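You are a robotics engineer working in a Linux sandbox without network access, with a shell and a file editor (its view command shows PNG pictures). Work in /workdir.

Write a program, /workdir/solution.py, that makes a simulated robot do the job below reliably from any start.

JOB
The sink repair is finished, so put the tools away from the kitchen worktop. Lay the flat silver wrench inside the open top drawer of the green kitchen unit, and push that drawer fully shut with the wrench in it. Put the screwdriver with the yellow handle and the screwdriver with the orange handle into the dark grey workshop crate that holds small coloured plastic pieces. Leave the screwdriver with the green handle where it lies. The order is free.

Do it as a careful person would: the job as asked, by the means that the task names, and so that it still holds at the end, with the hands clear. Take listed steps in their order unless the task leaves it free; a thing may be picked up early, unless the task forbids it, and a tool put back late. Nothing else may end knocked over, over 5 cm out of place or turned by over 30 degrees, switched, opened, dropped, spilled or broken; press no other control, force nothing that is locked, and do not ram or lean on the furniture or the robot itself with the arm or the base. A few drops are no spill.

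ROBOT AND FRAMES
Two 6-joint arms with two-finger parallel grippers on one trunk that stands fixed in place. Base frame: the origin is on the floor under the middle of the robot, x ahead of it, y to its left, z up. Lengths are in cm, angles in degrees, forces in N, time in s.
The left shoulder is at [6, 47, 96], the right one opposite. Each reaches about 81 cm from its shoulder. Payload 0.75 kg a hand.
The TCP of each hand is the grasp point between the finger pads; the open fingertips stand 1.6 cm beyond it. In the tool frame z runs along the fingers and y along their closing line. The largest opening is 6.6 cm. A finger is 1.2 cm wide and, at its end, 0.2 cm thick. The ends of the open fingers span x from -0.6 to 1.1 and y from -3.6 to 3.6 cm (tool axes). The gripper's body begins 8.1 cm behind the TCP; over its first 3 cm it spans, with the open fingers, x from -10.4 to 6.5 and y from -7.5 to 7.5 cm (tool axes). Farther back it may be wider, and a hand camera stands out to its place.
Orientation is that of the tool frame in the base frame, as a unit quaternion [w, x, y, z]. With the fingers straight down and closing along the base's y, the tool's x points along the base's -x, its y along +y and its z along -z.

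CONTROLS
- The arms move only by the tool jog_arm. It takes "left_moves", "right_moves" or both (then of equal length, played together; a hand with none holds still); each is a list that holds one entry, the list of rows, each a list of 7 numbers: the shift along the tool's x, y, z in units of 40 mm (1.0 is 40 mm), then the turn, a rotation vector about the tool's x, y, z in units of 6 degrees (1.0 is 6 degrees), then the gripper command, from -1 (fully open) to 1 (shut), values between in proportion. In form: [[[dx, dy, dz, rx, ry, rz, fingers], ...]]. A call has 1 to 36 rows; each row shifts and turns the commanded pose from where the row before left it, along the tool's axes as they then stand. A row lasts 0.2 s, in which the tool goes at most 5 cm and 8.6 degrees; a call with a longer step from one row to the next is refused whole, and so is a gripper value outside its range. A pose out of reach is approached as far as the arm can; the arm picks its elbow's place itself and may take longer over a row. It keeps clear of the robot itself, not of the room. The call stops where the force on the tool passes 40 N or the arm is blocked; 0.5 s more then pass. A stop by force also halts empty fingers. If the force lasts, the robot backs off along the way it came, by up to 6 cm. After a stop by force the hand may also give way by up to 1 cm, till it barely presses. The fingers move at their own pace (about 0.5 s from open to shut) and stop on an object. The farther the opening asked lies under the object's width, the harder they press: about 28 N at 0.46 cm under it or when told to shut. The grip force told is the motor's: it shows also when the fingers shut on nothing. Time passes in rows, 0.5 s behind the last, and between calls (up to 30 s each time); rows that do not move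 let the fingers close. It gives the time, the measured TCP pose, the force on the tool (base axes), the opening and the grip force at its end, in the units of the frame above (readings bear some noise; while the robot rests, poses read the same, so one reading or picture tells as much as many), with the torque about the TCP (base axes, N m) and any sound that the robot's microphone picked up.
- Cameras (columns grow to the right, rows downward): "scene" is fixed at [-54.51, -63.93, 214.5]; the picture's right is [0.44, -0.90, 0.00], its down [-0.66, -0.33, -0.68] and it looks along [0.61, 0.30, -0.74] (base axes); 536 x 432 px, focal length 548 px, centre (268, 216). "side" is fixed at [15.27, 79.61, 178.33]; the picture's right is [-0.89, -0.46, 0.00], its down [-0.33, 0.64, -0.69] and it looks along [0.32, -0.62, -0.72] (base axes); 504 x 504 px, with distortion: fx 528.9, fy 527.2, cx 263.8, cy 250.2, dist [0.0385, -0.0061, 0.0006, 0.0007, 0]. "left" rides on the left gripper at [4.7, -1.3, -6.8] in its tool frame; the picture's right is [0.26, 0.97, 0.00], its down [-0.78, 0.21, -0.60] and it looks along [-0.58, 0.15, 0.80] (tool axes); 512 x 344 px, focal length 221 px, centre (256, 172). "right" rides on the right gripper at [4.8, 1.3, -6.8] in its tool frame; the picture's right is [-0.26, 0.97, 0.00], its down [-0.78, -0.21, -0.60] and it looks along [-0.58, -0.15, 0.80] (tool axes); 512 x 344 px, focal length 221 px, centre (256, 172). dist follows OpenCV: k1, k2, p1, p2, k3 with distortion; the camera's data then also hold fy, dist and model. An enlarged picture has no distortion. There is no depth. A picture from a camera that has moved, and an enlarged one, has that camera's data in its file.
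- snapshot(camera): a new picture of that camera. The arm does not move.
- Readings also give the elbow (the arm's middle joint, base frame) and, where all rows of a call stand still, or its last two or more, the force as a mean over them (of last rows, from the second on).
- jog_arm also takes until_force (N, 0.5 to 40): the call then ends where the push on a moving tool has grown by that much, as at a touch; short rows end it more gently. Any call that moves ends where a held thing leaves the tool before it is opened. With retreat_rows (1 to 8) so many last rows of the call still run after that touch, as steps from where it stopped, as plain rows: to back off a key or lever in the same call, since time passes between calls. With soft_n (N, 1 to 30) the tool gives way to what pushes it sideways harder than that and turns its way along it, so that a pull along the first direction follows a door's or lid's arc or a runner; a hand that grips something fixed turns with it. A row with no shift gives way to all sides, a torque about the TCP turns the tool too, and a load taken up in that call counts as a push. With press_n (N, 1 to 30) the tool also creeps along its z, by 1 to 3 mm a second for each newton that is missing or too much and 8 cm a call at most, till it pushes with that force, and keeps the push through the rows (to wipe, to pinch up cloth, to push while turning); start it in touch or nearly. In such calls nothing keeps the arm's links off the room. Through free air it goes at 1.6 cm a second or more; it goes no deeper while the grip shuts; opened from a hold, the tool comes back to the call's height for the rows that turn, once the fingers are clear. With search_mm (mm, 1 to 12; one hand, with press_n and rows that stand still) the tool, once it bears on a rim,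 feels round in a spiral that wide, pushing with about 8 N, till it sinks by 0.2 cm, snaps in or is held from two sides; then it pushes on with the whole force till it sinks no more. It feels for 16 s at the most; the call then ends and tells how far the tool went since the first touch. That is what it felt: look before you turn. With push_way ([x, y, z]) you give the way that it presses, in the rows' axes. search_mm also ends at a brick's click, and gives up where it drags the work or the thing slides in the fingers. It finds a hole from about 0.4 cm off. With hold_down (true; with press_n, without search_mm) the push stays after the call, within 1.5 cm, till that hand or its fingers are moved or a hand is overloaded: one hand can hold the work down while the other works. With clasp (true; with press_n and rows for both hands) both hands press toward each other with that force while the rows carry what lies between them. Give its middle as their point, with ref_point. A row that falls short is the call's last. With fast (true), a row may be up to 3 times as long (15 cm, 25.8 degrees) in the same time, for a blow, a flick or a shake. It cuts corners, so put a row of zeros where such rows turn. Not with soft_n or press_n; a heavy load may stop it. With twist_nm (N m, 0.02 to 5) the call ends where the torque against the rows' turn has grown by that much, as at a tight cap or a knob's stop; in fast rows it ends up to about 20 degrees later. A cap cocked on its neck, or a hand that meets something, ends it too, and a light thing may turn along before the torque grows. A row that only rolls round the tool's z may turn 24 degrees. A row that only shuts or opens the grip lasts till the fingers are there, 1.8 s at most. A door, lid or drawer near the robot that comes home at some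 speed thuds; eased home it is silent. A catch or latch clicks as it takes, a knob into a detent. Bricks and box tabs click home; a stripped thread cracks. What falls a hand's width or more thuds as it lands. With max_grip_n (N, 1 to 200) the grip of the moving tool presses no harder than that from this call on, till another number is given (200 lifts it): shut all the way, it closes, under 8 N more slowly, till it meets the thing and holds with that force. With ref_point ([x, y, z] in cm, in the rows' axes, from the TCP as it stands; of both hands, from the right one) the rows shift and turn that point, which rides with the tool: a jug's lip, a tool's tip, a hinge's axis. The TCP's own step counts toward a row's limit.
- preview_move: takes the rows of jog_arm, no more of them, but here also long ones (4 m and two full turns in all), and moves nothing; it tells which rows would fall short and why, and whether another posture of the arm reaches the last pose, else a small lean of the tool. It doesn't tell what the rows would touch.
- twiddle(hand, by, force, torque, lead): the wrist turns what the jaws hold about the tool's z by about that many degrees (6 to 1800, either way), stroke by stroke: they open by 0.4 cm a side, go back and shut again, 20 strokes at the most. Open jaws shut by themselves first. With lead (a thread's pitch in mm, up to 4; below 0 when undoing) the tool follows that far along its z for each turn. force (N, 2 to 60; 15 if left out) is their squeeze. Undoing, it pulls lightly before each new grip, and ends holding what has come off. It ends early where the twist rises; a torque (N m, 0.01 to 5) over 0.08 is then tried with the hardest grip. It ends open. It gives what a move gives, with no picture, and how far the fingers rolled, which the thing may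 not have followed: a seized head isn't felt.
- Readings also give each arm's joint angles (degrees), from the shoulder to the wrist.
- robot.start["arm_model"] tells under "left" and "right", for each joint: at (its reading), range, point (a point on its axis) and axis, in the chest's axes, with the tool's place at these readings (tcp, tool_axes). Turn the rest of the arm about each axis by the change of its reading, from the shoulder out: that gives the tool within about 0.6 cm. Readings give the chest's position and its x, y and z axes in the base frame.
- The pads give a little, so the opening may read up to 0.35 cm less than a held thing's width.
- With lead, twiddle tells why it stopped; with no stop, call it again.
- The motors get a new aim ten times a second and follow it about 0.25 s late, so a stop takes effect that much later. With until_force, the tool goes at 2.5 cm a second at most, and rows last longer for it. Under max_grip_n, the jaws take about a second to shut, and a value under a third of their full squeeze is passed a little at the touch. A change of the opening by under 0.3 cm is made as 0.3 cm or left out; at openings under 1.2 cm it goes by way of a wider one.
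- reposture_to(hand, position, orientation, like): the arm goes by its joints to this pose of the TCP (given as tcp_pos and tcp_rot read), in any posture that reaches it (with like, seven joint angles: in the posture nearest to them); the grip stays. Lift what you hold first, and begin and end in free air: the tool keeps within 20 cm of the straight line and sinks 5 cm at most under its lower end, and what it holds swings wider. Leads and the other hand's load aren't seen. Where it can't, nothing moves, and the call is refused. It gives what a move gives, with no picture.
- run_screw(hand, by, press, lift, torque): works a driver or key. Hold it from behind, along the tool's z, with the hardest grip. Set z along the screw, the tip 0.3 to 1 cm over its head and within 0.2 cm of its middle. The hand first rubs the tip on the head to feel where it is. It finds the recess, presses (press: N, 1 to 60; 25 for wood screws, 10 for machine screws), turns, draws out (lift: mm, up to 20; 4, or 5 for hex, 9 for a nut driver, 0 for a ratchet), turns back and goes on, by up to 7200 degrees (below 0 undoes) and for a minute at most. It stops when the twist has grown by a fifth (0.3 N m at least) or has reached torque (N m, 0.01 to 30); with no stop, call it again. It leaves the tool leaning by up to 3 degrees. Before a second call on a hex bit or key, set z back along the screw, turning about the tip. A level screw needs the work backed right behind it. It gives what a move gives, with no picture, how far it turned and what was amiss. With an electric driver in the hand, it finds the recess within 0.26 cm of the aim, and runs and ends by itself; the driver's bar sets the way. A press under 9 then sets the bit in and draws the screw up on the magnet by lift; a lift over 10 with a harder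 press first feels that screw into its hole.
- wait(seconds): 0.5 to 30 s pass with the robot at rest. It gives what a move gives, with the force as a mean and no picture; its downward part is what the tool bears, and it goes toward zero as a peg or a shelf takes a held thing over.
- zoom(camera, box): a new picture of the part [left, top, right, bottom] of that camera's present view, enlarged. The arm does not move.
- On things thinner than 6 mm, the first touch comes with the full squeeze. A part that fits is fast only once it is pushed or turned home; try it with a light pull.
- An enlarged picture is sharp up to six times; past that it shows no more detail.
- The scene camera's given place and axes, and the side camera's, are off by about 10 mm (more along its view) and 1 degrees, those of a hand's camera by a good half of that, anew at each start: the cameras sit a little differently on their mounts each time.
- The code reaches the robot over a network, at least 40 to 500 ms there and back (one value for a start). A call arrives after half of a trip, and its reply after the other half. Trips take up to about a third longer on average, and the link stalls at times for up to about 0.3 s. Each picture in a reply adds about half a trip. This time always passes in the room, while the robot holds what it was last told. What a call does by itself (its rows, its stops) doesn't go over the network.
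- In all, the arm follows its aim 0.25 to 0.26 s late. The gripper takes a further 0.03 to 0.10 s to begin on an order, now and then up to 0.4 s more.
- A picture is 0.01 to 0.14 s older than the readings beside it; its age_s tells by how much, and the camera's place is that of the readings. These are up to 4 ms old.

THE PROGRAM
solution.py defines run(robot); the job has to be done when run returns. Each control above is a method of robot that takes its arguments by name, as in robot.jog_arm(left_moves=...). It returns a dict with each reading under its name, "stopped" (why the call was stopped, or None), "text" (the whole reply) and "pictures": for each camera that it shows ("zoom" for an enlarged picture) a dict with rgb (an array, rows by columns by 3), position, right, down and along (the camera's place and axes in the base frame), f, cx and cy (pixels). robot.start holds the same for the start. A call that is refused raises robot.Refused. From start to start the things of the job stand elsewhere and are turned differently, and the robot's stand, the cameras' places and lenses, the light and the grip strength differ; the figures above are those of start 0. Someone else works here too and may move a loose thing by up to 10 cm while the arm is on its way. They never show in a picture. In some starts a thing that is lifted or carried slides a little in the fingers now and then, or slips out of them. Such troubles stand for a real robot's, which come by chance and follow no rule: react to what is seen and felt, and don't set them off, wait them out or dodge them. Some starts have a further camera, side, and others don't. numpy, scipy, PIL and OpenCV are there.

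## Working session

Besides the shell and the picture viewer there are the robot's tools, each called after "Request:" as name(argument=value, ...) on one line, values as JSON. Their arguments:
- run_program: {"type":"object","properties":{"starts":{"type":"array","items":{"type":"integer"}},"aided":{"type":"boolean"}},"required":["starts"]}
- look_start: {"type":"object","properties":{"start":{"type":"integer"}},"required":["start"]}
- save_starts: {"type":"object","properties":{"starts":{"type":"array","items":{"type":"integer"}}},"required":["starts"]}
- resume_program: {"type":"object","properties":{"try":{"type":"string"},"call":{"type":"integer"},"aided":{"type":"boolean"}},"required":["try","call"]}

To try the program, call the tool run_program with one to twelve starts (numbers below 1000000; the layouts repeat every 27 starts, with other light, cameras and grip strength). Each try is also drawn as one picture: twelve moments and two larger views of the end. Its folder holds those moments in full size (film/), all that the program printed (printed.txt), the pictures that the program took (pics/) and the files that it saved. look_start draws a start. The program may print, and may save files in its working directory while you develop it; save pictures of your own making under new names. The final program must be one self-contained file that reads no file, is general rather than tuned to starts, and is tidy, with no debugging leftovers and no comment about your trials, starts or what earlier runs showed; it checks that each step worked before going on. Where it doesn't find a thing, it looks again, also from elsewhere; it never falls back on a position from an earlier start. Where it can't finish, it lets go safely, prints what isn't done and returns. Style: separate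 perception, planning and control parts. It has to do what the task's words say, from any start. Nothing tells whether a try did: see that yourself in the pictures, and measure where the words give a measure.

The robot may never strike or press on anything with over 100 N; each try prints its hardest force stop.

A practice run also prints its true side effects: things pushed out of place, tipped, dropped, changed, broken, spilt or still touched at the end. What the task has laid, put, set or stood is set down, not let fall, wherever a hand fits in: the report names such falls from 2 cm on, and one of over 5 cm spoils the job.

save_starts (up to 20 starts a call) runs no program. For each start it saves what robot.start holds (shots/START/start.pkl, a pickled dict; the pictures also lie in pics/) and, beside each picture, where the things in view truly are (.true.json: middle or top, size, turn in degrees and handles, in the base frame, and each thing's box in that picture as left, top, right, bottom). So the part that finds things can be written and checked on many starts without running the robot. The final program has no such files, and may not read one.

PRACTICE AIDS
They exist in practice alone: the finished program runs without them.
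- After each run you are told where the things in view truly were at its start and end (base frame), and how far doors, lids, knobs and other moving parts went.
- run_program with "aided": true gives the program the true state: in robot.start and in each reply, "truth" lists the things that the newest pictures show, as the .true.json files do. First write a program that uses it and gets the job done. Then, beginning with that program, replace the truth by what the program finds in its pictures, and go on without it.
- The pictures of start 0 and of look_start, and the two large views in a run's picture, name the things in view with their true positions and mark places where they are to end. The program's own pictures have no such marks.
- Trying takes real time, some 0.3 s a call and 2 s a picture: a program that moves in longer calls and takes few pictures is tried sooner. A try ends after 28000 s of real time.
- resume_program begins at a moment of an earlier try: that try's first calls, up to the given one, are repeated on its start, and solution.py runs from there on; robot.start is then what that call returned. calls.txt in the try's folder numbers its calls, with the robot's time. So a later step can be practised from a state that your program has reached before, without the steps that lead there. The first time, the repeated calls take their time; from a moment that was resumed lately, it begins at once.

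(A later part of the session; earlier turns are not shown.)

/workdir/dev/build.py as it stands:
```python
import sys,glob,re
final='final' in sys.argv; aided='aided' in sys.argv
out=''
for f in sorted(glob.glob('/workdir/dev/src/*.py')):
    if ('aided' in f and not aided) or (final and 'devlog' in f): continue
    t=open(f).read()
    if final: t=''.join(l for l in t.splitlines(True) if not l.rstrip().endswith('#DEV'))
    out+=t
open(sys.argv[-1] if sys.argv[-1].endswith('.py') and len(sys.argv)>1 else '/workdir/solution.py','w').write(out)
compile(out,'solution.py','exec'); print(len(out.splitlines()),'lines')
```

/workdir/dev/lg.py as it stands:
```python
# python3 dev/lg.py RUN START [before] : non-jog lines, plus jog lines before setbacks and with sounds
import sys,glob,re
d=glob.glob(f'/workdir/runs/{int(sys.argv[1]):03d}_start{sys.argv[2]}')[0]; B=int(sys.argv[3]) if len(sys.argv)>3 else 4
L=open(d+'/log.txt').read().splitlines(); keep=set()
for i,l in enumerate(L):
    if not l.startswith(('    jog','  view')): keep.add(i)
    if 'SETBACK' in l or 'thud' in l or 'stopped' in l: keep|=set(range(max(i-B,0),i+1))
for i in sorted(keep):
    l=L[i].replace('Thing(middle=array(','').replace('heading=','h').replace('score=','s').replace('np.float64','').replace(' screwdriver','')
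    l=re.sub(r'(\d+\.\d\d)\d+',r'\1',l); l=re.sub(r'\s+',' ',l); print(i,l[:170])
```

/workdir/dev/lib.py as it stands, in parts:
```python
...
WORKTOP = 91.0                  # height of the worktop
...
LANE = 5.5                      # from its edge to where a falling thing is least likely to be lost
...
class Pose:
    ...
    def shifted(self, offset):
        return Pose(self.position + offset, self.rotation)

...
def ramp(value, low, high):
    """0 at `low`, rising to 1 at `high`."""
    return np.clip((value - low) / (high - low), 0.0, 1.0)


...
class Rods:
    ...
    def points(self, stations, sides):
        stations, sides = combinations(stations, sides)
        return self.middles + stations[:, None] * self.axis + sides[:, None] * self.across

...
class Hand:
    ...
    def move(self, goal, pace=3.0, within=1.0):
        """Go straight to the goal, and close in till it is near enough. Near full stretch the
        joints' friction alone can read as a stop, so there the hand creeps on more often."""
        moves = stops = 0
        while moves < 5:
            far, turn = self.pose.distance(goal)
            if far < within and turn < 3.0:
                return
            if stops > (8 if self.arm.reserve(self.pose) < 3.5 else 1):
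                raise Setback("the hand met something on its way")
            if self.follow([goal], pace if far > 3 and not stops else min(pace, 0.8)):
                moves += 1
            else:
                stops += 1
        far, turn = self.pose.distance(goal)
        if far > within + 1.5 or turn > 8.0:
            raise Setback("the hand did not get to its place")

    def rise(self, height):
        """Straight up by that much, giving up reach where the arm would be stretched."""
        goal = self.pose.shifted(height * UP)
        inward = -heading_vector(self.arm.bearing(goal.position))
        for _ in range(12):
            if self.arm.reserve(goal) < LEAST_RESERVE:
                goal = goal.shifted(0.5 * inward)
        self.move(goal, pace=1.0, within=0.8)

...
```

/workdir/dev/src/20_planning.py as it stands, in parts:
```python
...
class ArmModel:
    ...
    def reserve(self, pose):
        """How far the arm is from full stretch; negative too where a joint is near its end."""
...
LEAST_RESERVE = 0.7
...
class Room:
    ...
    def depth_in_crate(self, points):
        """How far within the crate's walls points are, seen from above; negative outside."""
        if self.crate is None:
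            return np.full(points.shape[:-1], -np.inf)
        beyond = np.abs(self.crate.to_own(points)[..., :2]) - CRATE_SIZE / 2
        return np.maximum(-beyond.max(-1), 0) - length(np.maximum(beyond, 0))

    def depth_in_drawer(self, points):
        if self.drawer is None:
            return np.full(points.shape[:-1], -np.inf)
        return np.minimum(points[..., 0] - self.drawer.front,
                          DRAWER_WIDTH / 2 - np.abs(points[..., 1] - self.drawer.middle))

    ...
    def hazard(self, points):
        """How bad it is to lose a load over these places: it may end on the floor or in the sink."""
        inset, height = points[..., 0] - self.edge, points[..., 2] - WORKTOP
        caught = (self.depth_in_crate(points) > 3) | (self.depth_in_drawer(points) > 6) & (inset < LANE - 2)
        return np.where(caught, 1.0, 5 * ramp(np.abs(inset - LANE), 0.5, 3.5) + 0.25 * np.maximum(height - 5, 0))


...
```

```bash
cd /workdir; python3 dev/lg.py 23 41 3 | cut -c1-200 | head -60; grep -n -A16 "^rake" runs/023_start48/log.txt | cut -c1-170
```

```text
0 ===== find the worktop
1 survey 56.60 0.72 [79.63, 49.2 , 91. ]), h(-1.75), s(0.97))
8 ===== lay the wrench in the drawer
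11 search open drawer [ 38.6 -60. 87.6] Drawer(front=(27.62), middle=(-73.55)) 1.02
12 drawer Drawer(front=(27.62), middle=(-73.55))
15 search wrench [ 72.95 -39.67 91.3 ] [ 71.63, -38.53, 91.3 ]), h(-71.37), s(0.81)) 0.82
16 rake [ 72.25 -38.32 92.62] [ 62.09 -41.75 92.62] 4.21
31 search wrench [ 61.46 -41.96 91.3 ] [ 61.39, -43.17, 91.3 ]), h(-50.24), s(0.71)) 0.71
32 grasp wrench [ 61.39, -43.17, 91.3 ]), h(-50.24), s(0.71)) pitch 12.00 skew 0.00 cost 0.59 [ 61.2 -42.94 92.69]
36 hover saw [ 60.12, -42.13, 91.3 ]), h(-51.06), s(0.83)) [-1.61 -0.31 0. ] 0.84
37 drawer placement 2.80 -90 [ 43.61 -65.56 0. ] 4.99
46 touch [ 0.14 -0.01 -0.38]
49 grip 1.31
52  jog 74.70 r 2 [61.16, -43.3, 95.95] F [-18.8, -2.7, -8.6] w 1.31 g26 res 3.0 
53 carry [ 60.77 -48.95 96.67] [ 43.61 -65.34 96.67]
54  jog 79.00 r 16 [43.87, -65.08, 96.55] F [18.0, -7.4, 2.0] w 1.31 g26 res 14.3 
55  jog 82.40 r 9 [44.13, -65.68, 82.01] F [5.1, -1.7, 1.1] w 0.00 g20 res 19.1 ['stopped in row 9 (right hand): the held thing left the tool; the commanded pose is now the 
56 SETBACK it slipped out of the fingers
57 ===== lay the wrench in the drawer
61 search wrench [ 45.67 -67.72 77.1 ] [ 44.77, -65.97, 77.1 ]), h(89.09), s(0.84)) 0.84
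62 grasp wrench [ 44.77, -65.97, 77.1 ]), h(89.09), s(0.84)) pitch 0.00 skew 0.00 cost 0.52 [ 44.77 -65.97 78.4 ]
66 hover saw [ 44.09, -64.26, 77.1 ]), h(86.69), s(0.71)) [1.7 0.7 0. ] 0.71
75 touch [ 0.02 -0.17 -0.42]
78 grip 1.31
90 laid [-0.03 0.02 -0.46]
100 check [ 43.96, -65.94, 76.65]), h(86.72), s1.0) [ 43.97, -65.32, 77.1 ]), h(85.24), s(0.85)) 0.86
101 ===== shut the drawer
109  jog 167.80 r 3 {'press_n': 7} [56.44, -89.02, 79.93] F [-17.2, 12.9, 9.6] w 0.00 g21 res 10.4 
110  jog 169.30 r 3 {'press_n': 7} [57.15, -88.69, 79.82] F [-12.9, 11.9, 8.8] w 0.00 g20 res 10.0 
111  jog 170.80 r 3 {'press_n': 7} [58.07, -88.63, 79.75] F [-13.8, 12.3, 8.3] w 0.00 g20 res 9.4 ['heard: click']
112  jog 172.70 r 3 {'press_n': 7} [58.4, -89.05, 79.63] F [-1.4, 0.6, 0.4] w 0.00 g0 res 8.9 ['stopped in row 3 (right hand): the force on the tool passed its limit at 40 N 
113 pushed 7 0.80 1
120 ===== put the orange into the crate
124 search orange [57.73 15.55 92.08] [56.83, 15.43, 92.08]), h(1.55), s(0.75)) 0.76
125 twin [57.81, 15.49, 92.08]), h(2.72), s(0.72)) 0.73
126 scene error [0.99 0.06 0. ] [[78.7 , 49.14, 91. ]), h(-1.61), s(0.96)), [78.7 , 49.19, 91. ]), h(-1.55), s(0.98))]
129 hand crate [78.91, 48.69, 91. ]), h(-1.68), s(0.84))
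130 grasp orange [56.83, 15.43, 92.08]), h(1.55), s(0.75)) pitch 42.00 skew 0.00 cost 1.45 [56.27 15.41 92.59]
134 hover saw [56.39, 15.78, 92.08]), h(1.63), s(0.92)) [-0.42 0.36 0. ] 0.93
135 crate placement 15.71 [ 73.18 47.25 109.03] [73.18 47.25 94.01] 3.39 2.94
144 touch [ 0.13 -0.02 -0.16]
147 grip 2.15
156 carry [ 62.51 32.49 109.03] [ 73.18 47.25 109.03]
165 laid [ 0.45 -0.32 1.18]
174 check [73.92, 46.96, 94. ]), h(26.74), s1.0) [73.39, 46.86, 93.78]), h(34.01), s(0.61)) 0.62
175 ===== put the yellow into the crate
179 search yellow [56.79 -5.77 92.08] [56.92, -5.89, 92.08]), h(1.55), s(0.82)) 0.82
183 search yellow [56.92 -5.89 92.08] [56.22, -5.4 , 92.08]), h(0.13), s(0.74)) 0.74
184 grasp yellow [56.22, -5.4 , 92.08]), h(0.13), s(0.74)) pitch 42.00 skew 0.00 cost 1.59 [55.66 -5.4 92.59]
187 hover saw [56.61, -5.35, 92.08]), h(1.16), s(0.91)) [0.39 0.05 0. ] 0.92
188 relay [58.2 -0.19 93.04] -10.00 roll 35.00
200 touch [ 0.04 0.08 -0.34]
203 grip 2.15
208 laid [-0.08 0.16 -0.11]
217 search yellow [58.69 0.37 92.45] [59.58, 1.08, 92.08]), h(-10.65), s(0.85)) 0.18
218 twin [59.26, 0.97, 92.08]), h(-9.97), s(0.68)) 0.68
219 scene error [ 0.67 -0.05 0. ] [[78.99, 49.28, 91. ]), h(-1.50), s(0.97)), [78.96, 49.31, 91. ]), h(-1.47), s(0.97))]
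222 hand crate [78.85, 48.98, 91. ]), h(-2.11), s(0.82))
223 grasp yellow [59.58, 1.08, 92.08]), h(-10.65), s(0.85)) pitch 42.00 skew -4.00 cost 0.72 [58. 1.45 92.66]
226 hover saw [60.68, 1.24, 92.08]), h(-9.96), s(0.78)) [1.05 0.36 0. ] 0.78
19:rake [ 75.48 -35.91  92.56] [ 61.93 -34.88  92.56] 2.83
20-    jog 22.50 r 7  [74.4, -36.0, 95.62] F [-26.2, -6.4, -2.3] w 6.60 g0 res 3.0 
21-    jog 23.50 r 2  [74.79, -35.76, 96.09] F [6.6, 1.3, 3.1] w 6.60 g0 res 2.9 
22-    jog 24.40 r 1  [74.75, -35.72, 96.08] F [-19.9, -6.2, -4.5] w 3.50 g0 res 2.9 
23-    jog 25.90 r 4  [75.26, -35.77, 94.64] F [-25.1, -6.5, -1.0] w 3.50 g0 res 2.7 
24-    jog 26.60 r 1  [75.55, -35.93, 94.1] F [-27.6, -5.9, -0.2] w 3.50 g0 res 2.6 
25-    jog 27.80 r 3 {'press_n': 3} [75.8, -35.88, 93.92] F [-12.3, -1.6, 2.3] w 3.50 g0 res 2.6 
26-    jog 29.00 r 3 {'press_n': 3} [75.82, -35.93, 93.12] F [7.4, 2.4, 5.4] w 3.50 g0 res 2.7 
27-    jog 30.20 r 3 {'press_n': 3} [75.89, -35.95, 93.1] F [5.1, 1.4, 8.2] w 3.50 g0 res 2.7 
28-    jog 31.40 r 3 {'press_n': 3} [75.92, -35.95, 93.09] F [0.2, 0.6, 6.0] w 3.50 g0 res 2.7 
29-    jog 37.80 r 29 {'press_n': 3} [62.64, -35.27, 93.02] F [19.4, 4.3, 6.9] w 3.50 g0 res 9.7 
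30-    jog 39.40 r 5  [61.77, -35.16, 93.84] F [-1.3, -1.9, -10.1] w 3.50 g0 res 14.4 
31-    jog 40.80 r 4  [62.55, -35.05, 96.98] F [-1.4, -0.7, -8.5] w 3.50 g0 res 14.3 
32-    jog 41.80 r 1  [62.63, -35.15, 97.22] F [8.6, 3.7, -4.2] w 6.60 g0 res 14.2 
33-    jog 43.80 r 7  [50.2, -37.31, 113.4] F [-18.4, -3.3, -13.8] w 6.60 g0 res 5.6 
34-    jog 45.00 r 3  [50.73, -37.28, 112.0] F [-16.5, -4.1, -12.1] w 6.60 g0 res 5.5 
35-  view 8 locate wrench right play [-2.14  0.62 -1.36] mount [ 3.96  1.21 -5.88]
```

View /workdir/runs/023_start41/film.png

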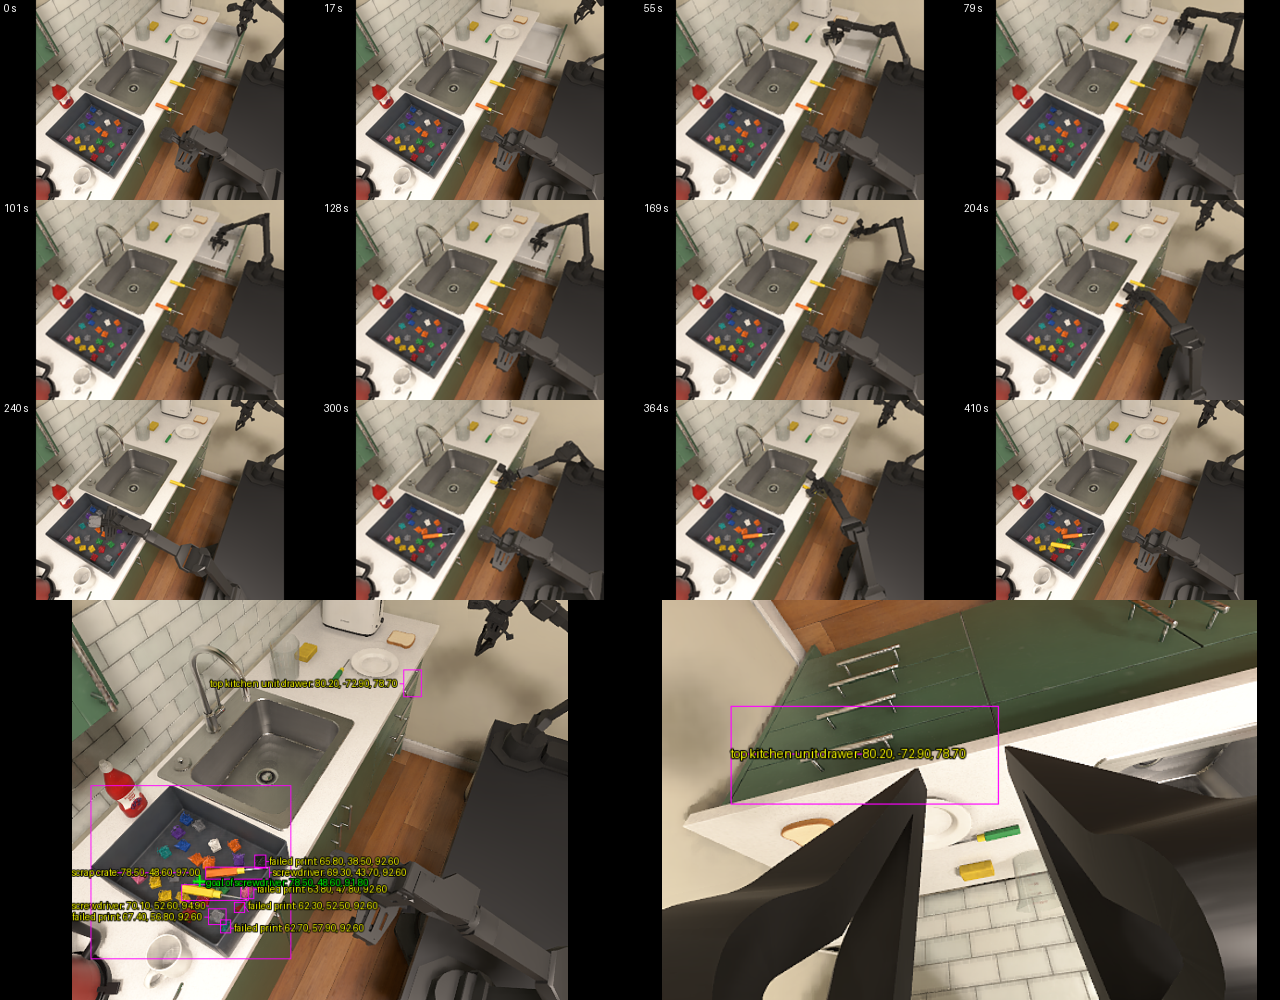

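```bash
cd /workdir && sed -n '146,170p;202,212p' runs/023_start41/log.txt | cut -c1-150; echo; python3 dev/lg.py 23 30 1 | sed -n '/orange/,$p' | cut -c1-140
```

```text
    jog 220.80 l 1  [56.52, 16.01, 92.85] F [-2.0, 2.3, 8.6] w 2.15 g26 res 11.3 
    jog 222.10 l 2  [56.52, 16.01, 92.84] F [-2.6, 2.3, 9.3] w 2.15 g26 res 11.3 
grip 2.15
    jog 223.90 l 4  [58.95, 15.32, 92.89] F [-18.4, 12.7, 4.9] w 2.15 g26 res 9.2 
    jog 225.20 l 2  [59.25, 15.46, 92.89] F [-19.7, 8.2, 5.2] w 2.15 g27 res 9.0 
    jog 226.30 l 1  [59.57, 15.83, 92.92] F [-18.6, 7.8, 6.4] w 2.15 g26 res 8.9 
    jog 227.60 l 2 {'max_grip_n': 7} [59.61, 15.87, 92.92] F [-16.8, 6.0, 4.8] w 2.19 g9 res 8.9 
    jog 229.00 l 2  [59.87, 16.98, 93.04] F [-16.4, 11.9, -2.1] w 2.19 g9 res 8.6 
    jog 230.50 l 3  [59.71, 16.31, 93.19] F [-9.0, 7.4, -5.2] w 2.19 g9 res 8.5 
    jog 231.80 l 2  [59.61, 15.97, 93.28] F [-1.3, 1.5, -7.9] w 2.19 g9 res 8.5 
    jog 233.10 l 2  [59.59, 15.74, 94.15] F [1.0, 0.4, -9.4] w 2.19 g9 res 8.5 
carry [ 62.51  32.49 109.03] [ 73.18  47.25 109.03]
    jog 237.80 l 18  [72.62, 47.44, 111.42] F [-26.8, -0.7, -11.3] w 2.19 g8 res 3.6 
    jog 239.30 l 3  [73.27, 47.48, 109.51] F [-28.3, -0.2, -10.9] w 2.19 g9 res 3.4 
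    jog 242.50 l 7  [73.21, 47.11, 97.42] F [-18.4, 0.7, -2.9] w 2.19 g9 res 2.0 
    jog 244.00 l 3 {'press_n': 3} [73.33, 47.07, 96.93] F [8.1, 1.9, 7.3] w 2.19 g9 res 2.1 
    jog 246.10 l 3 {'press_n': 3} [73.39, 47.07, 96.06] F [17.1, 0.9, 7.0] w 2.19 g7 res 2.3 
    jog 247.60 l 3 {'press_n': 3} [73.48, 46.98, 95.63] F [19.4, 0.0, 10.5] w 2.20 g8 res 2.5 
    jog 249.10 l 3 {'press_n': 3} [73.49, 46.97, 95.62] F [4.5, 1.5, 5.0] w 2.19 g7 res 2.5 
    jog 250.70 l 3 {'press_n': 3} [73.63, 46.93, 95.59] F [22.8, 0.4, 11.9] w 2.19 g8 res 2.5 
laid [ 0.45 -0.32  1.18]
    jog 252.00 l 1  [73.45, 46.9, 95.02] F [15.3, 0.0, 6.7] w 3.15 g0 res 2.6 
    jog 253.30 l 2  [73.45, 46.88, 94.99] F [13.4, -0.6, 6.3] w 3.15 g0 res 2.6 
    jog 255.00 l 4  [73.28, 46.85, 97.94] F [-32.4, 1.3, -6.3] w 3.19 g0 res 1.9 
    jog 257.60 l 8  [73.74, 46.96, 106.94] F [30.8, -0.8, 6.6] w 3.19 g0 res 3.2 
    jog 304.20 r 1  [55.76, -5.43, 92.65] F [-2.4, -1.2, 5.0] w 2.15 g26 res 4.1 
    jog 305.50 r 2  [55.76, -5.43, 92.65] F [-2.8, -0.7, 5.5] w 2.15 g26 res 4.1 
grip 2.15
    jog 309.60 r 16  [57.97, -0.2, 93.15] F [-2.5, -1.7, 4.3] w 2.15 g26 res 4.1 
    jog 311.20 r 3 {'press_n': 3} [58.1, -0.03, 92.99] F [4.8, 7.8, 7.7] w 2.13 g26 res 4.1 
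    jog 312.70 r 3 {'press_n': 3} [58.11, -0.03, 92.99] F [2.0, 4.8, 7.1] w 2.13 g26 res 4.1 
    jog 314.20 r 3 {'press_n': 3} [58.12, -0.03, 92.99] F [2.6, 5.7, 8.0] w 2.13 g26 res 4.1 
laid [-0.08  0.16 -0.11]
    jog 316.00 r 1  [58.08, 0.17, 93.26] F [2.3, 3.3, 0.6] w 3.08 g0 res 4.1 
    jog 317.30 r 2  [58.08, 0.17, 93.26] F [1.9, 3.3, 1.5] w 3.10 g0 res 4.1 
    jog 319.00 r 4  [57.97, -0.12, 93.82] F [-11.8, -13.5, -4.1] w 3.14 g0 res 3.7 

76 ===== put the orange into the crate
80 search orange [61.05 16.71 92.08] [61.74, 15.91, 92.08]), h(1.28), s(0.79)) 0.79
81 twin [61.05, 16.7 , 92.08]), h(-0.33), s(0.73)) 0.73
82 scene error [-0.69 0.79 0. ] [[79.49, 40.15, 91. ]), h(-8.38), s(0.89)), [79.49, 40.11, 91. ]), h(-8.16), s(0.90))]
86 hand crate [79.72, 40.42, 91. ]), h(-6.94), s(0.83))
87 grasp orange [61.74, 15.91, 92.08]), h(1.28), s(0.79)) pitch 42.00 skew 0.00 cost 1.21 [61.18 15.9 92.59]
92 hover saw [61.37, 16.53, 92.08]), h(1.58), s(0.93)) [-0.36 0.63 0. ] 0.93
93 crate placement 28.06 [ 75.01 40.7 110.18] [75.01 40.7 93.57] 2.09 2.16
103 touch [ 0. -0.01 -0.51]
106 grip 2.15
114 carry [66.4 16.19 95. ] [66.4 16.19 95. ] [ 66.4 16.19 110.18] [ 75.01 40.7 110.18]
123 laid [ 0.44 -0.28 0.86]
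127  jog 159.80 l 2 [75.52, 40.48, 98.24] F [-36.8, 4.2, -7.1] w 3.18 g0 res 0.8 
128  jog 161.00 l 9 [75.53, 40.43, 97.93] F [-36.8, 3.8, -7.8] w 3.18 g0 res 1.1 ['stopped in row 3 (left hand): the force on the tool passe
129  jog 162.50 l 16 [75.64, 40.37, 97.24] F [1.3, 0.3, 2.4] w 3.18 g0 res 1.5 ['stopped in row 4 (left hand): the force on the tool passed 
130  jog 164.00 l 17 [75.66, 40.36, 97.47] F [12.0, -1.3, 5.2] w 3.18 g0 res 1.7 ['stopped in row 5 (left hand): the force on the tool passe
131  jog 165.40 l 17 [75.59, 40.4, 97.17] F [1.4, -0.6, 1.1] w 3.18 g0 res 1.9 ['stopped in row 4 (left hand): the force on the tool passed 
132  jog 166.90 l 17 [75.65, 40.4, 97.55] F [18.1, -0.1, 6.2] w 3.18 g0 res 2.0 ['stopped in row 5 (left hand): the force on the tool passed
133  jog 168.60 l 17 [75.73, 40.32, 98.63] F [13.1, -1.7, 4.7] w 3.18 g0 res 2.1 ['stopped in row 6 (left hand): the force on the tool passe
134  jog 170.20 l 15 [75.69, 40.32, 99.17] F [9.3, -0.2, 4.0] w 3.18 g0 res 2.2 ['stopped in row 5 (left hand): the force on the tool passed
140 check [75.96, 40.43, 93.85]), h(13.28), s1.0) [76.61, 40.08, 93.78]), h(12.77), s(0.64)) 0.65
141 ===== put the yellow into the crate
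145 search yellow [61.81 -5.04 92.08] [61.5 , -4.47, 92.08]), h(1.25), s(0.81)) 0.81
149 search yellow [61.5 -4.47 92.08] [61.65, -5.8 , 92.08]), h(1.56), s(0.74)) 0.74
150 grasp yellow [61.65, -5.8 , 92.08]), h(1.56), s(0.74)) pitch 42.00 skew 4.00 cost 2.44 [60.58 -5.93 92.72]
153 hover saw [61.27, -5.91, 92.08]), h(1.14), s(0.94)) [-0.38 -0.11 0. ] 0.94
154 relay [61.82 -0.22 93.04] -10.00 roll 35.00
163 touch [ 0.09 -0.05 -0.34]
166 grip 2.18
174 laid [ 0.11 0.38 -0.08]
179  jog 225.40 r 2 [62.04, 0.31, 95.45] F [26.4, 27.1, 1.1] w 3.26 g0 res 1.0 
180  jog 226.30 r 20 [61.72, -0.24, 95.83] F [-23.7, -25.5, -3.4] w 3.26 g0 res 1.4 ['stopped in row 2 (right hand): the force on the tool p
186 search yellow [63.1 0.55 92.12] [63. , 2.26, 92.08]), h(-9.14), s(0.85)) 0.20
187 twin [61. , 2.35, 92.08]), h(167.46), s(0.67)) 0.67
188 twin [62.78, 1.95, 92.08]), h(-11.81), s(0.67)) 0.68
189 scene error [-0.91 0.48 0. ] [[79.75, 40.35, 91. ]), h(-8.74), s(0.88)), [79.46, 40.38, 91. ]), h(-8.64), s(0.91))]
192 hand crate [79.22, 39.94, 91. ]), h(-7.73), s(0.81))
193 grasp yellow [63. , 2.26, 92.08]), h(-9.14), s(0.85)) pitch 42.00 skew -4.00 cost 4.63 [60.34 2.84 92.77]
197 hover saw [62.24, 2.61, 92.08]), h(-8.06), s(0.92)) [-0.8 0.23 0. ] 0.92
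198 crate placement 26.85 [ 74.07 48.55 110.12] [74.07 48.55 93.93] 2.02 2.08
210 touch [ 0.18 -0.02 -0.33]
213 grip 2.15
220 carry [ 67.84 28.93 114.12] [ 74.07 48.55 110.12]
229 laid [0.38 0.05 1.22]
234  jog 304.00 l 2 [74.68, 48.62, 98.76] F [11.8, -1.2, 7.7] w 3.18 g0 res 0.9 
235  jog 305.20 l 8 [74.53, 48.71, 98.39] F [-35.4, 2.9, -7.6] w 3.18 g0 res 1.3 ['stopped in row 3 (left hand): the force on the tool passe
236  jog 306.80 l 16 [74.63, 48.68, 99.05] F [-35.1, 2.4, -7.4] w 3.18 g0 res 1.5 ['stopped in row 6 (left hand): the force on the tool pass
237  jog 308.40 l 15 [74.85, 48.63, 98.99] F [-6.9, 1.1, -1.0] w 3.18 g0 res 1.7 ['stopped in row 5 (left hand): the force on the tool passe
238  jog 309.90 l 15 [74.73, 48.64, 99.53] F [-22.1, 1.9, -5.1] w 3.18 g0 res 1.9 ['stopped in row 5 (left hand): the force on the tool pass
244 check [77.16, 48.95, 94.27]), h(3.16), s1.0) [78.93, 49.06, 93.78]), h(2.50), s(0.65)) 0.66
245 ===== take the left hand clear
247 ===== take the right hand clear
```

```bash
cd /workdir && python3 - <<'EOF'
import sys; sys.path.insert(0,'/workdir/dev'); from ed import sub
sub('20_planning.py','''        """How bad it is to lose a load over these places: it may end on the floor or in the sink."""
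        inset, height = points[..., 0] - self.edge, points[..., 2] - WORKTOP
        caught = (self.depth_in_crate(points) > 3) | (self.depth_in_drawer(points) > 6) & (inset < LANE - 2)
        return np.where(caught, 1.0, 5 * ramp(np.abs(inset - LANE), 0.5, 3.5) + 0.25 * np.maximum(height - 5, 0))''',
'''        """How bad it is to lose a load over these places: it may end on the floor, in the sink
        or too near the crate to be taken up again."""
        inset, height = points[..., 0] - self.edge, points[..., 2] - WORKTOP
        in_crate = self.depth_in_crate(points)
        caught = (in_crate > 3) | (self.depth_in_drawer(points) > 6) & (inset < LANE - 2)
        return np.where(caught, 1.0, 5 * ramp(np.abs(inset - LANE), 0.5, 3.5) + 3 * ramp(in_crate, -9, -5)
                        + 0.25 * np.maximum(height - 5, 0))''')
sub('30_control.py','''        for _ in range(12):
            if self.arm.reserve(goal) < LEAST_RESERVE:
                goal = goal.shifted(0.5 * inward)''','''        wanted = min(self.arm.reserve(self.pose) - 0.3, 2.5)
        for _ in range(12):
            if self.arm.reserve(goal) < wanted:
                goal = goal.shifted(0.3 * inward)''')
sub('30_control.py','''            if stops > (8 if self.arm.reserve(self.pose) < 3.5 else 1):''','''            if stops > (14 if self.arm.reserve(self.pose) < 3.5 else 1):''')
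sub('30_control.py','pace if far > 3 and not stops else min(pace, 0.8)','pace if far > 3 else min(pace, 0.8)')
sub('30_control.py','''                stops += 1
''','''                stops += 1
                pace = min(pace, 1.5)
''')
EOF
python3 dev/build.py dev/lib.py; python3 dev/build.py
```

```text
1781 lines
1781 lines
```

Request:
run_program(starts=[56,70,74,101,112,123,134,145])

```text
start 56: the program ran to its end; ended at 315 s after 192 calls; force stops 0; side effects: none; picture: runs/024_start56/film.png
truly, at the start (base frame, cm): ten millimeter wrench middle [67.9, -44.5, 91.3], turned -66.0 degrees; top kitchen unit drawer inside top [59.8, -72.9, 76.8], turned -90.0 degrees; top kitchen unit drawer middle [53.2, -72.9, 78.7], slid to 32.0 (shut 0.0, open 47.5); screwdriver middle [57.0, -5.3, 92.1], turned 82.0 degrees; scrap crate middle [79.6, 44.9, 97.0], turned -176.0 degrees; screwdriver middle [57.0, 15.7, 92.1], turned 82.0 degrees; failed print middle [63.1, 47.3, 92.6], turned 156.0 degrees; failed print middle [65.0, 42.8, 92.6], turned 55.0 degrees; failed print middle [67.8, 52.0, 92.6], turned 9.0 degrees
truly, at the end (base frame, cm): ten millimeter wrench middle [79.8, -64.7, 77.0], turned 179.0 degrees; top kitchen unit drawer middle [85.2, -72.9, 78.7], slid to 0.0 (shut 0.0, open 47.5); screwdriver middle [72.7, 49.6, 94.9], turned -99.0 degrees; scrap crate middle [79.4, 44.9, 97.0], turned -176.0 degrees; screwdriver middle [70.7, 42.8, 93.4], turned 155.0 degrees; failed print middle [63.0, 47.3, 92.7], turned 157.0 degrees; failed print middle [64.8, 42.8, 92.6], turned 55.0 degrees; failed print middle [67.6, 52.1, 92.6], turned 9.0 degrees; failed print middle [67.0, 34.4, 92.6], turned 125.0 degrees
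truly, parts that move: top kitchen unit drawer slides from 0 (shut) to 475 (open) mm: 320 at the start, 0 to 320 on the way, 0 at the end; toaster cancel button slides from 0 (shut) to 2 (open) mm: -0 at the start, -0 to -0 on the way, -0 at the end; toaster lever slides from 0 (shut) to 76 (open) mm: -0 at the start, -0 to -0 on the way, -0 at the end; third kitchen unit drawer slides from 0 (shut) to 475 (open) mm: 0 at the start, 0 to 0 on the way, 0 at the end

start 70: the program ran to its end; ended at 360 s after 234 calls; force stops 1, the hardest at 40 N; side effects: none; picture: runs/024_start70/film.png
truly, at the start (base frame, cm): ten millimeter wrench middle [63.6, -36.6, 91.3], turned -125.0 degrees; top kitchen unit drawer inside top [54.8, -72.8, 76.8], turned -90.0 degrees; top kitchen unit drawer middle [48.2, -72.8, 78.7], slid to 32.0 (shut 0.0, open 47.5); screwdriver middle [52.0, -5.3, 92.1], turned 82.0 degrees; scrap crate middle [80.7, 49.2, 97.0], turned 1.0 degrees; screwdriver middle [52.0, 15.7, 92.1], turned 82.0 degrees; failed print middle [66.3, 55.5, 92.6], turned 84.0 degrees; failed print middle [67.3, 48.8, 92.6], turned 161.0 degrees; failed print middle [66.7, 39.7, 92.6], turned 80.0 degrees; failed print middle [65.2, 60.2, 92.6], turned -3.0 degrees
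truly, at the end (base frame, cm): ten millimeter wrench middle [86.7, -58.1, 77.0], turned 177.0 degrees; top kitchen unit drawer middle [80.2, -72.8, 78.7], slid to 0.0 (shut 0.0, open 47.5); screwdriver middle [71.7, 45.6, 94.9], turned -164.0 degrees; scrap crate middle [80.7, 49.2, 97.0], turned 1.0 degrees; screwdriver middle [74.8, 52.3, 92.6], turned 42.0 degrees; failed print middle [67.3, 48.8, 92.6], turned 161.0 degrees; failed print middle [66.7, 39.7, 92.6], turned 80.0 degrees; failed print middle [66.3, 55.5, 92.6], turned 84.0 degrees; failed print middle [65.2, 60.2, 92.6], turned -3.0 degrees
truly, parts that move: top kitchen unit drawer slides from 0 (shut) to 475 (open) mm: 320 at the start, -0 to 320 on the way, 0 at the end; toaster cancel button slides from 0 (shut) to 2 (open) mm: -0 at the start, -0 to -0 on the way, -0 at the end; toaster browning dial turns from 0 (shut) to 250 (open) degrees: 100 at the start, 100 to 100 on the way, 100 at the end; toaster lever slides from 0 (shut) to 76 (open) mm: -0 at the start, -0 to -0 on the way, -0 at the end; second kitchen unit drawer slides from 0 (shut) to 475 (open) mm: 0 at the start, 0 to 0 on the way, 0 at the end
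While trying to lay the wrench in the drawer: it slipped out of the fingers.
While trying to lay the wrench in the drawer: the wrench is out of reach.
While trying to lay the wrench in the drawer: the wrench is out of reach.
While trying to lay the wrench in the drawer: the wrench is out of reach.
While trying to lay the wrench in the drawer: the wrench is out of reach.
While trying to lay the wrench in the drawer: the wrench is out of reach.
Not done: lay the wrench in the drawer.

start 74: the program ran to its end; ended at 285 s after 195 calls; force stops 1, the hardest at 40 N; side effects: none; picture: runs/024_start74/film.png
truly, at the start (base frame, cm): ten millimeter wrench middle [73.5, -41.0, 91.3], turned -73.0 degrees; top kitchen unit drawer inside top [59.8, -72.8, 76.8], turned -90.0 degrees; top kitchen unit drawer middle [53.2, -72.8, 78.7], slid to 32.0 (shut 0.0, open 47.5); screwdriver middle [57.0, -5.3, 92.1], turned 82.0 degrees; scrap crate middle [76.6, 42.2, 97.2], turned 6.0 degrees; screwdriver middle [57.0, 15.7, 92.1], turned 82.0 degrees; failed print middle [60.3, 51.8, 92.7], turned 2.0 degrees; failed print middle [61.7, 47.2, 92.7], turned 89.0 degrees; failed print middle [63.3, 40.7, 92.8], turned 166.0 degrees; failed print middle [65.0, 52.5, 92.7], turned 169.0 degrees; failed print middle [66.1, 45.0, 92.8], turned 10.0 degrees; failed print middle [63.4, 31.5, 92.9], turned 85.0 degrees
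truly, at the end (base frame, cm): ten millimeter wrench middle [80.0, -64.6, 77.0], turned 179.0 degrees; top kitchen unit drawer middle [85.2, -72.8, 78.7], slid to 0.0 (shut 0.0, open 47.5); screwdriver middle [69.2, 46.6, 94.0], turned 97.0 degrees; scrap crate middle [76.6, 42.2, 97.2], turned 6.0 degrees; screwdriver middle [69.4, 41.5, 94.6], turned 9.0 degrees; failed print middle [60.3, 51.8, 92.7], turned 2.0 degrees; failed print middle [61.8, 47.2, 92.7], turned 89.0 degrees; failed print middle [63.3, 40.7, 92.8], turned 166.0 degrees; failed print middle [65.0, 52.5, 92.7], turned 169.0 degrees; failed print middle [66.2, 45.0, 92.8], turned 11.0 degrees; failed print middle [63.4, 31.5, 92.9], turned 85.0 degrees
truly, parts that move: top kitchen unit drawer slides from 0 (shut) to 475 (open) mm: 320 at the start, 0 to 320 on the way, 0 at the end; second kitchen unit drawer slides from 0 (shut) to 475 (open) mm: 0 at the start, 0 to 0 on the way, 0 at the end; toaster browning dial turns from 0 (shut) to 250 (open) degrees: 100 at the start, 100 to 100 on the way, 100 at the end; toaster lever slides from 0 (shut) to 76 (open) mm: -0 at the start, -0 to -0 on the way, -0 at the end

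start 101: the program ran to its end; ended at 291 s after 191 calls; force stops 4, the hardest at 40 N; side effects: screwdriver was let fall 2 cm into its place; picture: runs/024_start101/film.png
truly, at the start (base frame, cm): ten millimeter wrench middle [73.5, -41.0, 91.3], turned -73.0 degrees; top kitchen unit drawer inside top [59.8, -72.8, 76.8], turned -90.0 degrees; top kitchen unit drawer middle [53.2, -72.8, 78.7], slid to 32.0 (shut 0.0, open 47.5); screwdriver middle [57.0, -5.3, 92.1], turned 82.0 degrees; scrap crate middle [76.6, 42.2, 97.2], turned 6.0 degrees; screwdriver middle [57.0, 15.7, 92.1], turned 82.0 degrees; failed print middle [60.3, 51.8, 92.7], turned 2.0 degrees; failed print middle [61.7, 47.2, 92.7], turned 89.0 degrees; failed print middle [63.3, 40.7, 92.8], turned 166.0 degrees; failed print middle [65.0, 52.5, 92.7], turned 169.0 degrees; failed print middle [66.1, 45.0, 92.8], turned 10.0 degrees; failed print middle [63.4, 31.5, 92.9], turned 85.0 degrees
truly, at the end (base frame, cm): ten millimeter wrench middle [80.1, -65.6, 77.0], turned -179.0 degrees; top kitchen unit drawer middle [85.2, -72.8, 78.7], slid to 0.0 (shut 0.0, open 47.5); screwdriver middle [69.3, 45.9, 94.5], turned 145.0 degrees; scrap crate middle [76.6, 42.2, 97.2], turned 6.0 degrees; screwdriver middle [67.5, 42.2, 92.8], turned -102.0 degrees; failed print middle [60.3, 51.8, 92.7], turned 2.0 degrees; failed print middle [61.7, 47.2, 92.7], turned 89.0 degrees; failed print middle [63.3, 40.7, 92.8], turned 166.0 degrees; failed print middle [65.0, 52.5, 92.7], turned 169.0 degrees; failed print middle [66.1, 45.0, 92.8], turned 10.0 degrees; failed print middle [63.4, 31.5, 92.9], turned 85.0 degrees
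truly, parts that move: top kitchen unit drawer slides from 0 (shut) to 475 (open) mm: 320 at the start, 0 to 320 on the way, 0 at the end; toaster cancel button slides from 0 (shut) to 2 (open) mm: -0 at the start, -0 to -0 on the way, -0 at the end; second kitchen unit drawer slides from 0 (shut) to 475 (open) mm: 0 at the start, 0 to 0 on the way, 0 at the end; toaster lever slides from 0 (shut) to 76 (open) mm: -0 at the start, -0 to -0 on the way, -0 at the end

start 112: the program ran to its end; ended at 317 s after 208 calls; force stops 0; side effects: none; picture: runs/024_start112/film.png
truly, at the start (base frame, cm): ten millimeter wrench middle [61.7, -53.7, 91.3], turned 160.0 degrees; top kitchen unit drawer inside top [49.8, -87.9, 76.8], turned -90.0 degrees; top kitchen unit drawer middle [43.2, -87.9, 78.7], slid to 32.0 (shut 0.0, open 47.5); screwdriver middle [47.0, -20.3, 92.1], turned 82.0 degrees; scrap crate middle [73.5, 31.8, 97.0], turned 7.0 degrees; screwdriver middle [47.0, 0.7, 92.1], turned 82.0 degrees; failed print middle [61.6, 41.8, 92.6], turned 170.0 degrees; mug middle [65.0, 56.8, 95.7], turned 90.0 degrees; failed print middle [60.2, 29.9, 92.6], turned 168.0 degrees; failed print middle [63.0, 34.4, 92.6], turned 11.0 degrees; teaspoon middle [59.5, 65.0, 91.7], turned 100.0 degrees
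truly, at the end (base frame, cm): ten millimeter wrench middle [71.1, -80.5, 77.0], turned 2.0 degrees; top kitchen unit drawer middle [75.2, -87.9, 78.7], slid to 0.0 (shut 0.0, open 47.5); screwdriver middle [64.9, 34.9, 94.7], turned -87.0 degrees; scrap crate middle [73.5, 31.8, 97.0], turned 7.0 degrees; screwdriver middle [66.9, 30.0, 92.6], turned -114.0 degrees; failed print middle [56.9, 41.0, 92.6], turned 3.0 degrees; failed print middle [58.5, 36.4, 92.6], turned 90.0 degrees; failed print middle [61.6, 41.8, 92.6], turned 170.0 degrees; mug middle [65.0, 56.8, 95.7], turned 90.0 degrees; failed print middle [60.2, 29.9, 92.6], turned 168.0 degrees; failed print middle [63.1, 34.8, 92.6], turned 8.0 degrees; teaspoon middle [59.5, 65.0, 91.7], turned 100.0 degrees
truly, parts that move: top kitchen unit drawer slides from 0 (shut) to 475 (open) mm: 320 at the start, 0 to 320.2 on the way, 0 at the end; second kitchen unit drawer slides from 0 (shut) to 475 (open) mm: 0 at the start, 0 to 0 on the way, 0 at the end; toaster browning dial turns from 0 (shut) to 250 (open) degrees: 100 at the start, 100 to 100 on the way, 100 at the end; third kitchen unit drawer slides from 0 (shut) to 475 (open) mm: 0 at the start, 0 to 0 on the way, 0 at the end; kettle switch turns from 0 (shut) to 14 (open) degrees: 0 at the start, 0 to 0 on the way, 0 at the end

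start 123: the program ran to its end; ended at 267 s after 183 calls; force stops 0; side effects: none; picture: runs/024_start123/film.png
truly, at the start (base frame, cm): ten millimeter wrench middle [58.0, -31.1, 91.3], turned -107.0 degrees; top kitchen unit drawer inside top [49.8, -72.8, 76.8], turned -90.0 degrees; top kitchen unit drawer middle [43.2, -72.8, 78.7], slid to 32.0 (shut 0.0, open 47.5); screwdriver middle [47.0, -5.3, 92.1], turned 82.0 degrees; scrap crate middle [63.0, 42.4, 97.2], turned 94.0 degrees; screwdriver middle [47.0, 15.7, 92.1], turned 82.0 degrees; failed print middle [51.8, 44.7, 92.8], turned -109.0 degrees; failed print middle [52.4, 54.7, 92.7], turned 35.0 degrees; failed print middle [54.8, 48.9, 92.8], turned -143.0 degrees; failed print middle [54.7, 39.9, 92.8], turned -118.0 degrees; failed print middle [52.2, 31.2, 92.9], turned -104.0 degrees; failed print middle [52.7, 26.4, 93.0], turned 89.0 degrees; failed print middle [61.2, 43.5, 92.8], turned 109.0 degrees; failed print middle [60.8, 38.7, 92.9], turned 81.0 degrees; failed print middle [60.9, 56.9, 92.7], turned -35.0 degrees; failed print middle [59.7, 32.0, 92.9], turned 97.0 degrees
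truly, at the end (base frame, cm): ten millimeter wrench middle [71.4, -60.8, 77.0], turned -148.0 degrees; top kitchen unit drawer middle [75.2, -72.8, 78.7], slid to 0.0 (shut 0.0, open 47.5); screwdriver middle [63.2, 49.5, 95.0], turned -85.0 degrees; scrap crate middle [63.0, 42.4, 97.2], turned 94.0 degrees; screwdriver middle [57.9, 36.4, 93.9], turned -127.0 degrees; failed print middle [51.8, 44.7, 92.8], turned -109.0 degrees; failed print middle [52.4, 54.7, 92.7], turned 35.0 degrees; failed print middle [54.8, 48.9, 92.8], turned -143.0 degrees; failed print middle [54.7, 39.9, 92.8], turned -118.0 degrees; failed print middle [52.2, 31.2, 92.9], turned -104.0 degrees; failed print middle [61.2, 43.5, 92.8], turned 109.0 degrees; failed print middle [52.7, 26.4, 93.0], turned 89.0 degrees; failed print middle [60.8, 38.7, 92.9], turned 81.0 degrees; failed print middle [60.9, 56.9, 92.7], turned -35.0 degrees; failed print middle [59.4, 31.6, 92.9], turned 97.0 degrees; failed print middle [63.8, 50.3, 92.8], turned -104.0 degrees
truly, parts that move: top kitchen unit drawer slides from 0 (shut) to 475 (open) mm: 320 at the start, 0 to 320.1 on the way, 0 at the end; second kitchen unit drawer slides from 0 (shut) to 475 (open) mm: 0 at the start, 0 to 0 on the way, 0 at the end

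start 134: the program ran to its end; ended at 286 s after 191 calls; force stops 0; side effects: none; picture: runs/024_start134/film.png
truly, at the start (base frame, cm): ten millimeter wrench middle [64.8, -39.8, 91.3], turned 37.0 degrees; top kitchen unit drawer inside top [54.8, -72.9, 76.8], turned -90.0 degrees; top kitchen unit drawer middle [48.2, -72.9, 78.7], slid to 32.0 (shut 0.0, open 47.5); screwdriver middle [52.0, -5.3, 92.1], turned 82.0 degrees; scrap crate middle [72.4, 43.1, 97.2], turned -169.0 degrees; screwdriver middle [52.0, 15.7, 92.1], turned 82.0 degrees; failed print middle [54.9, 48.6, 92.7], turned 14.0 degrees; failed print middle [55.7, 43.2, 92.8], turned 164.0 degrees; failed print middle [58.2, 39.0, 92.8], turned 63.0 degrees; failed print middle [59.8, 48.5, 92.7], turned 17.0 degrees; failed print middle [64.4, 42.7, 92.8], turned -6.0 degrees; failed print middle [61.6, 30.9, 92.9], turned 133.0 degrees; failed print middle [65.8, 47.7, 92.7], turned -56.0 degrees; failed print middle [65.7, 53.0, 92.7], turned -73.0 degrees
truly, at the end (base frame, cm): ten millimeter wrench middle [75.5, -65.7, 77.0], turned 0.0 degrees; top kitchen unit drawer middle [80.2, -72.9, 78.7], slid to 0.0 (shut 0.0, open 47.5); screwdriver middle [70.4, 45.0, 92.7], turned -78.0 degrees; scrap crate middle [72.4, 43.1, 97.2], turned -169.0 degrees; screwdriver middle [66.6, 39.3, 93.5], turned -24.0 degrees; failed print middle [54.9, 48.6, 92.7], turned 14.0 degrees; failed print middle [55.7, 43.2, 92.8], turned 164.0 degrees; failed print middle [58.2, 39.0, 92.8], turned 63.0 degrees; failed print middle [59.8, 48.5, 92.7], turned 17.0 degrees; failed print middle [64.7, 42.6, 92.8], turned -20.0 degrees; failed print middle [61.6,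 30.9, 92.9], turned 133.0 degrees; failed print middle [66.0, 49.0, 92.7], turned -55.0 degrees; failed print middle [65.7, 53.0, 92.7], turned -73.0 degrees; failed print middle [67.0, 34.0, 92.9], turned -46.0 degrees; failed print middle [69.7, 47.9, 92.7], turned 7.0 degrees
truly, parts that move: top kitchen unit drawer slides from 0 (shut) to 475 (open) mm: 320 at the start, 0 to 320 on the way, 0 at the end; toaster cancel button slides from 0 (shut) to 2 (open) mm: -0 at the start, -0 to -0 on the way, -0 at the end; toaster browning dial turns from 0 (shut) to 250 (open) degrees: 100 at the start, 100 to 100 on the way, 100 at the end; toaster lever slides from 0 (shut) to 76 (open) mm: -0 at the start, -0 to -0 on the way, -0 at the end

start 145: the program ran to its end; ended at 327 s after 197 calls; force stops 1, the hardest at 40 N; side effects: none; picture: runs/024_start145/film.png
truly, at the start (base frame, cm): ten millimeter wrench middle [68.7, -35.4, 91.3], turned -123.0 degrees; top kitchen unit drawer inside top [54.8, -72.9, 76.8], turned -90.0 degrees; top kitchen unit drawer middle [48.2, -72.9, 78.7], slid to 32.0 (shut 0.0, open 47.5); screwdriver middle [52.0, -5.3, 92.1], turned 82.0 degrees; scrap crate middle [77.0, 42.8, 97.2], turned 159.0 degrees; screwdriver middle [52.0, 15.7, 92.1], turned 82.0 degrees; failed print middle [61.4, 38.2, 92.9], turned 101.0 degrees; failed print middle [62.8, 46.9, 92.8], turned 31.0 degrees; failed print middle [62.9, 51.8, 92.7], turned 132.0 degrees; failed print middle [65.1, 56.7, 92.7], turned -18.0 degrees
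truly, at the end (base frame, cm): ten millimeter wrench middle [74.7, -66.3, 77.0], turned 176.0 degrees; top kitchen unit drawer middle [80.2, -72.9, 78.7], slid to -0.0 (shut 0.0, open 47.5); screwdriver middle [68.8, 44.5, 94.0], turned -179.0 degrees; scrap crate middle [77.0, 42.8, 97.2], turned 159.0 degrees; screwdriver middle [67.6, 41.2, 93.6], turned 149.0 degrees; failed print middle [61.4, 38.2, 92.9], turned 101.0 degrees; failed print middle [62.8, 46.9, 92.8], turned 31.0 degrees; failed print middle [62.9, 51.8, 92.7], turned 132.0 degrees; failed print middle [65.0, 56.7, 92.7], turned -18.0 degrees; failed print middle [67.1, 37.1, 92.9], turned -76.0 degrees; failed print middle [69.4, 48.0, 92.8], turned -39.0 degrees; failed print middle [69.2, 54.2, 92.7], turned -15.0 degrees
truly, parts that move: top kitchen unit drawer slides from 0 (shut) to 475 (open) mm: 320 at the start, 0 to 320 on the way, -0 at the end; toaster browning dial turns from 0 (shut) to 250 (open) degrees: 100 at the start, 100 to 100 on the way, 100 at the end; second kitchen unit drawer slides from 0 (shut) to 475 (open) mm: 0 at the start, 0 to 0 on the way, 0 at the end; toaster lever slides from 0 (shut) to 76 (open) mm: -0 at the start, -0 to -0 on the way, -0 at the end; third kitchen unit drawer slides from 0 (shut) to 475 (open) mm: 0 at the start, 0 to 0 on the way, 0 at the end
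```

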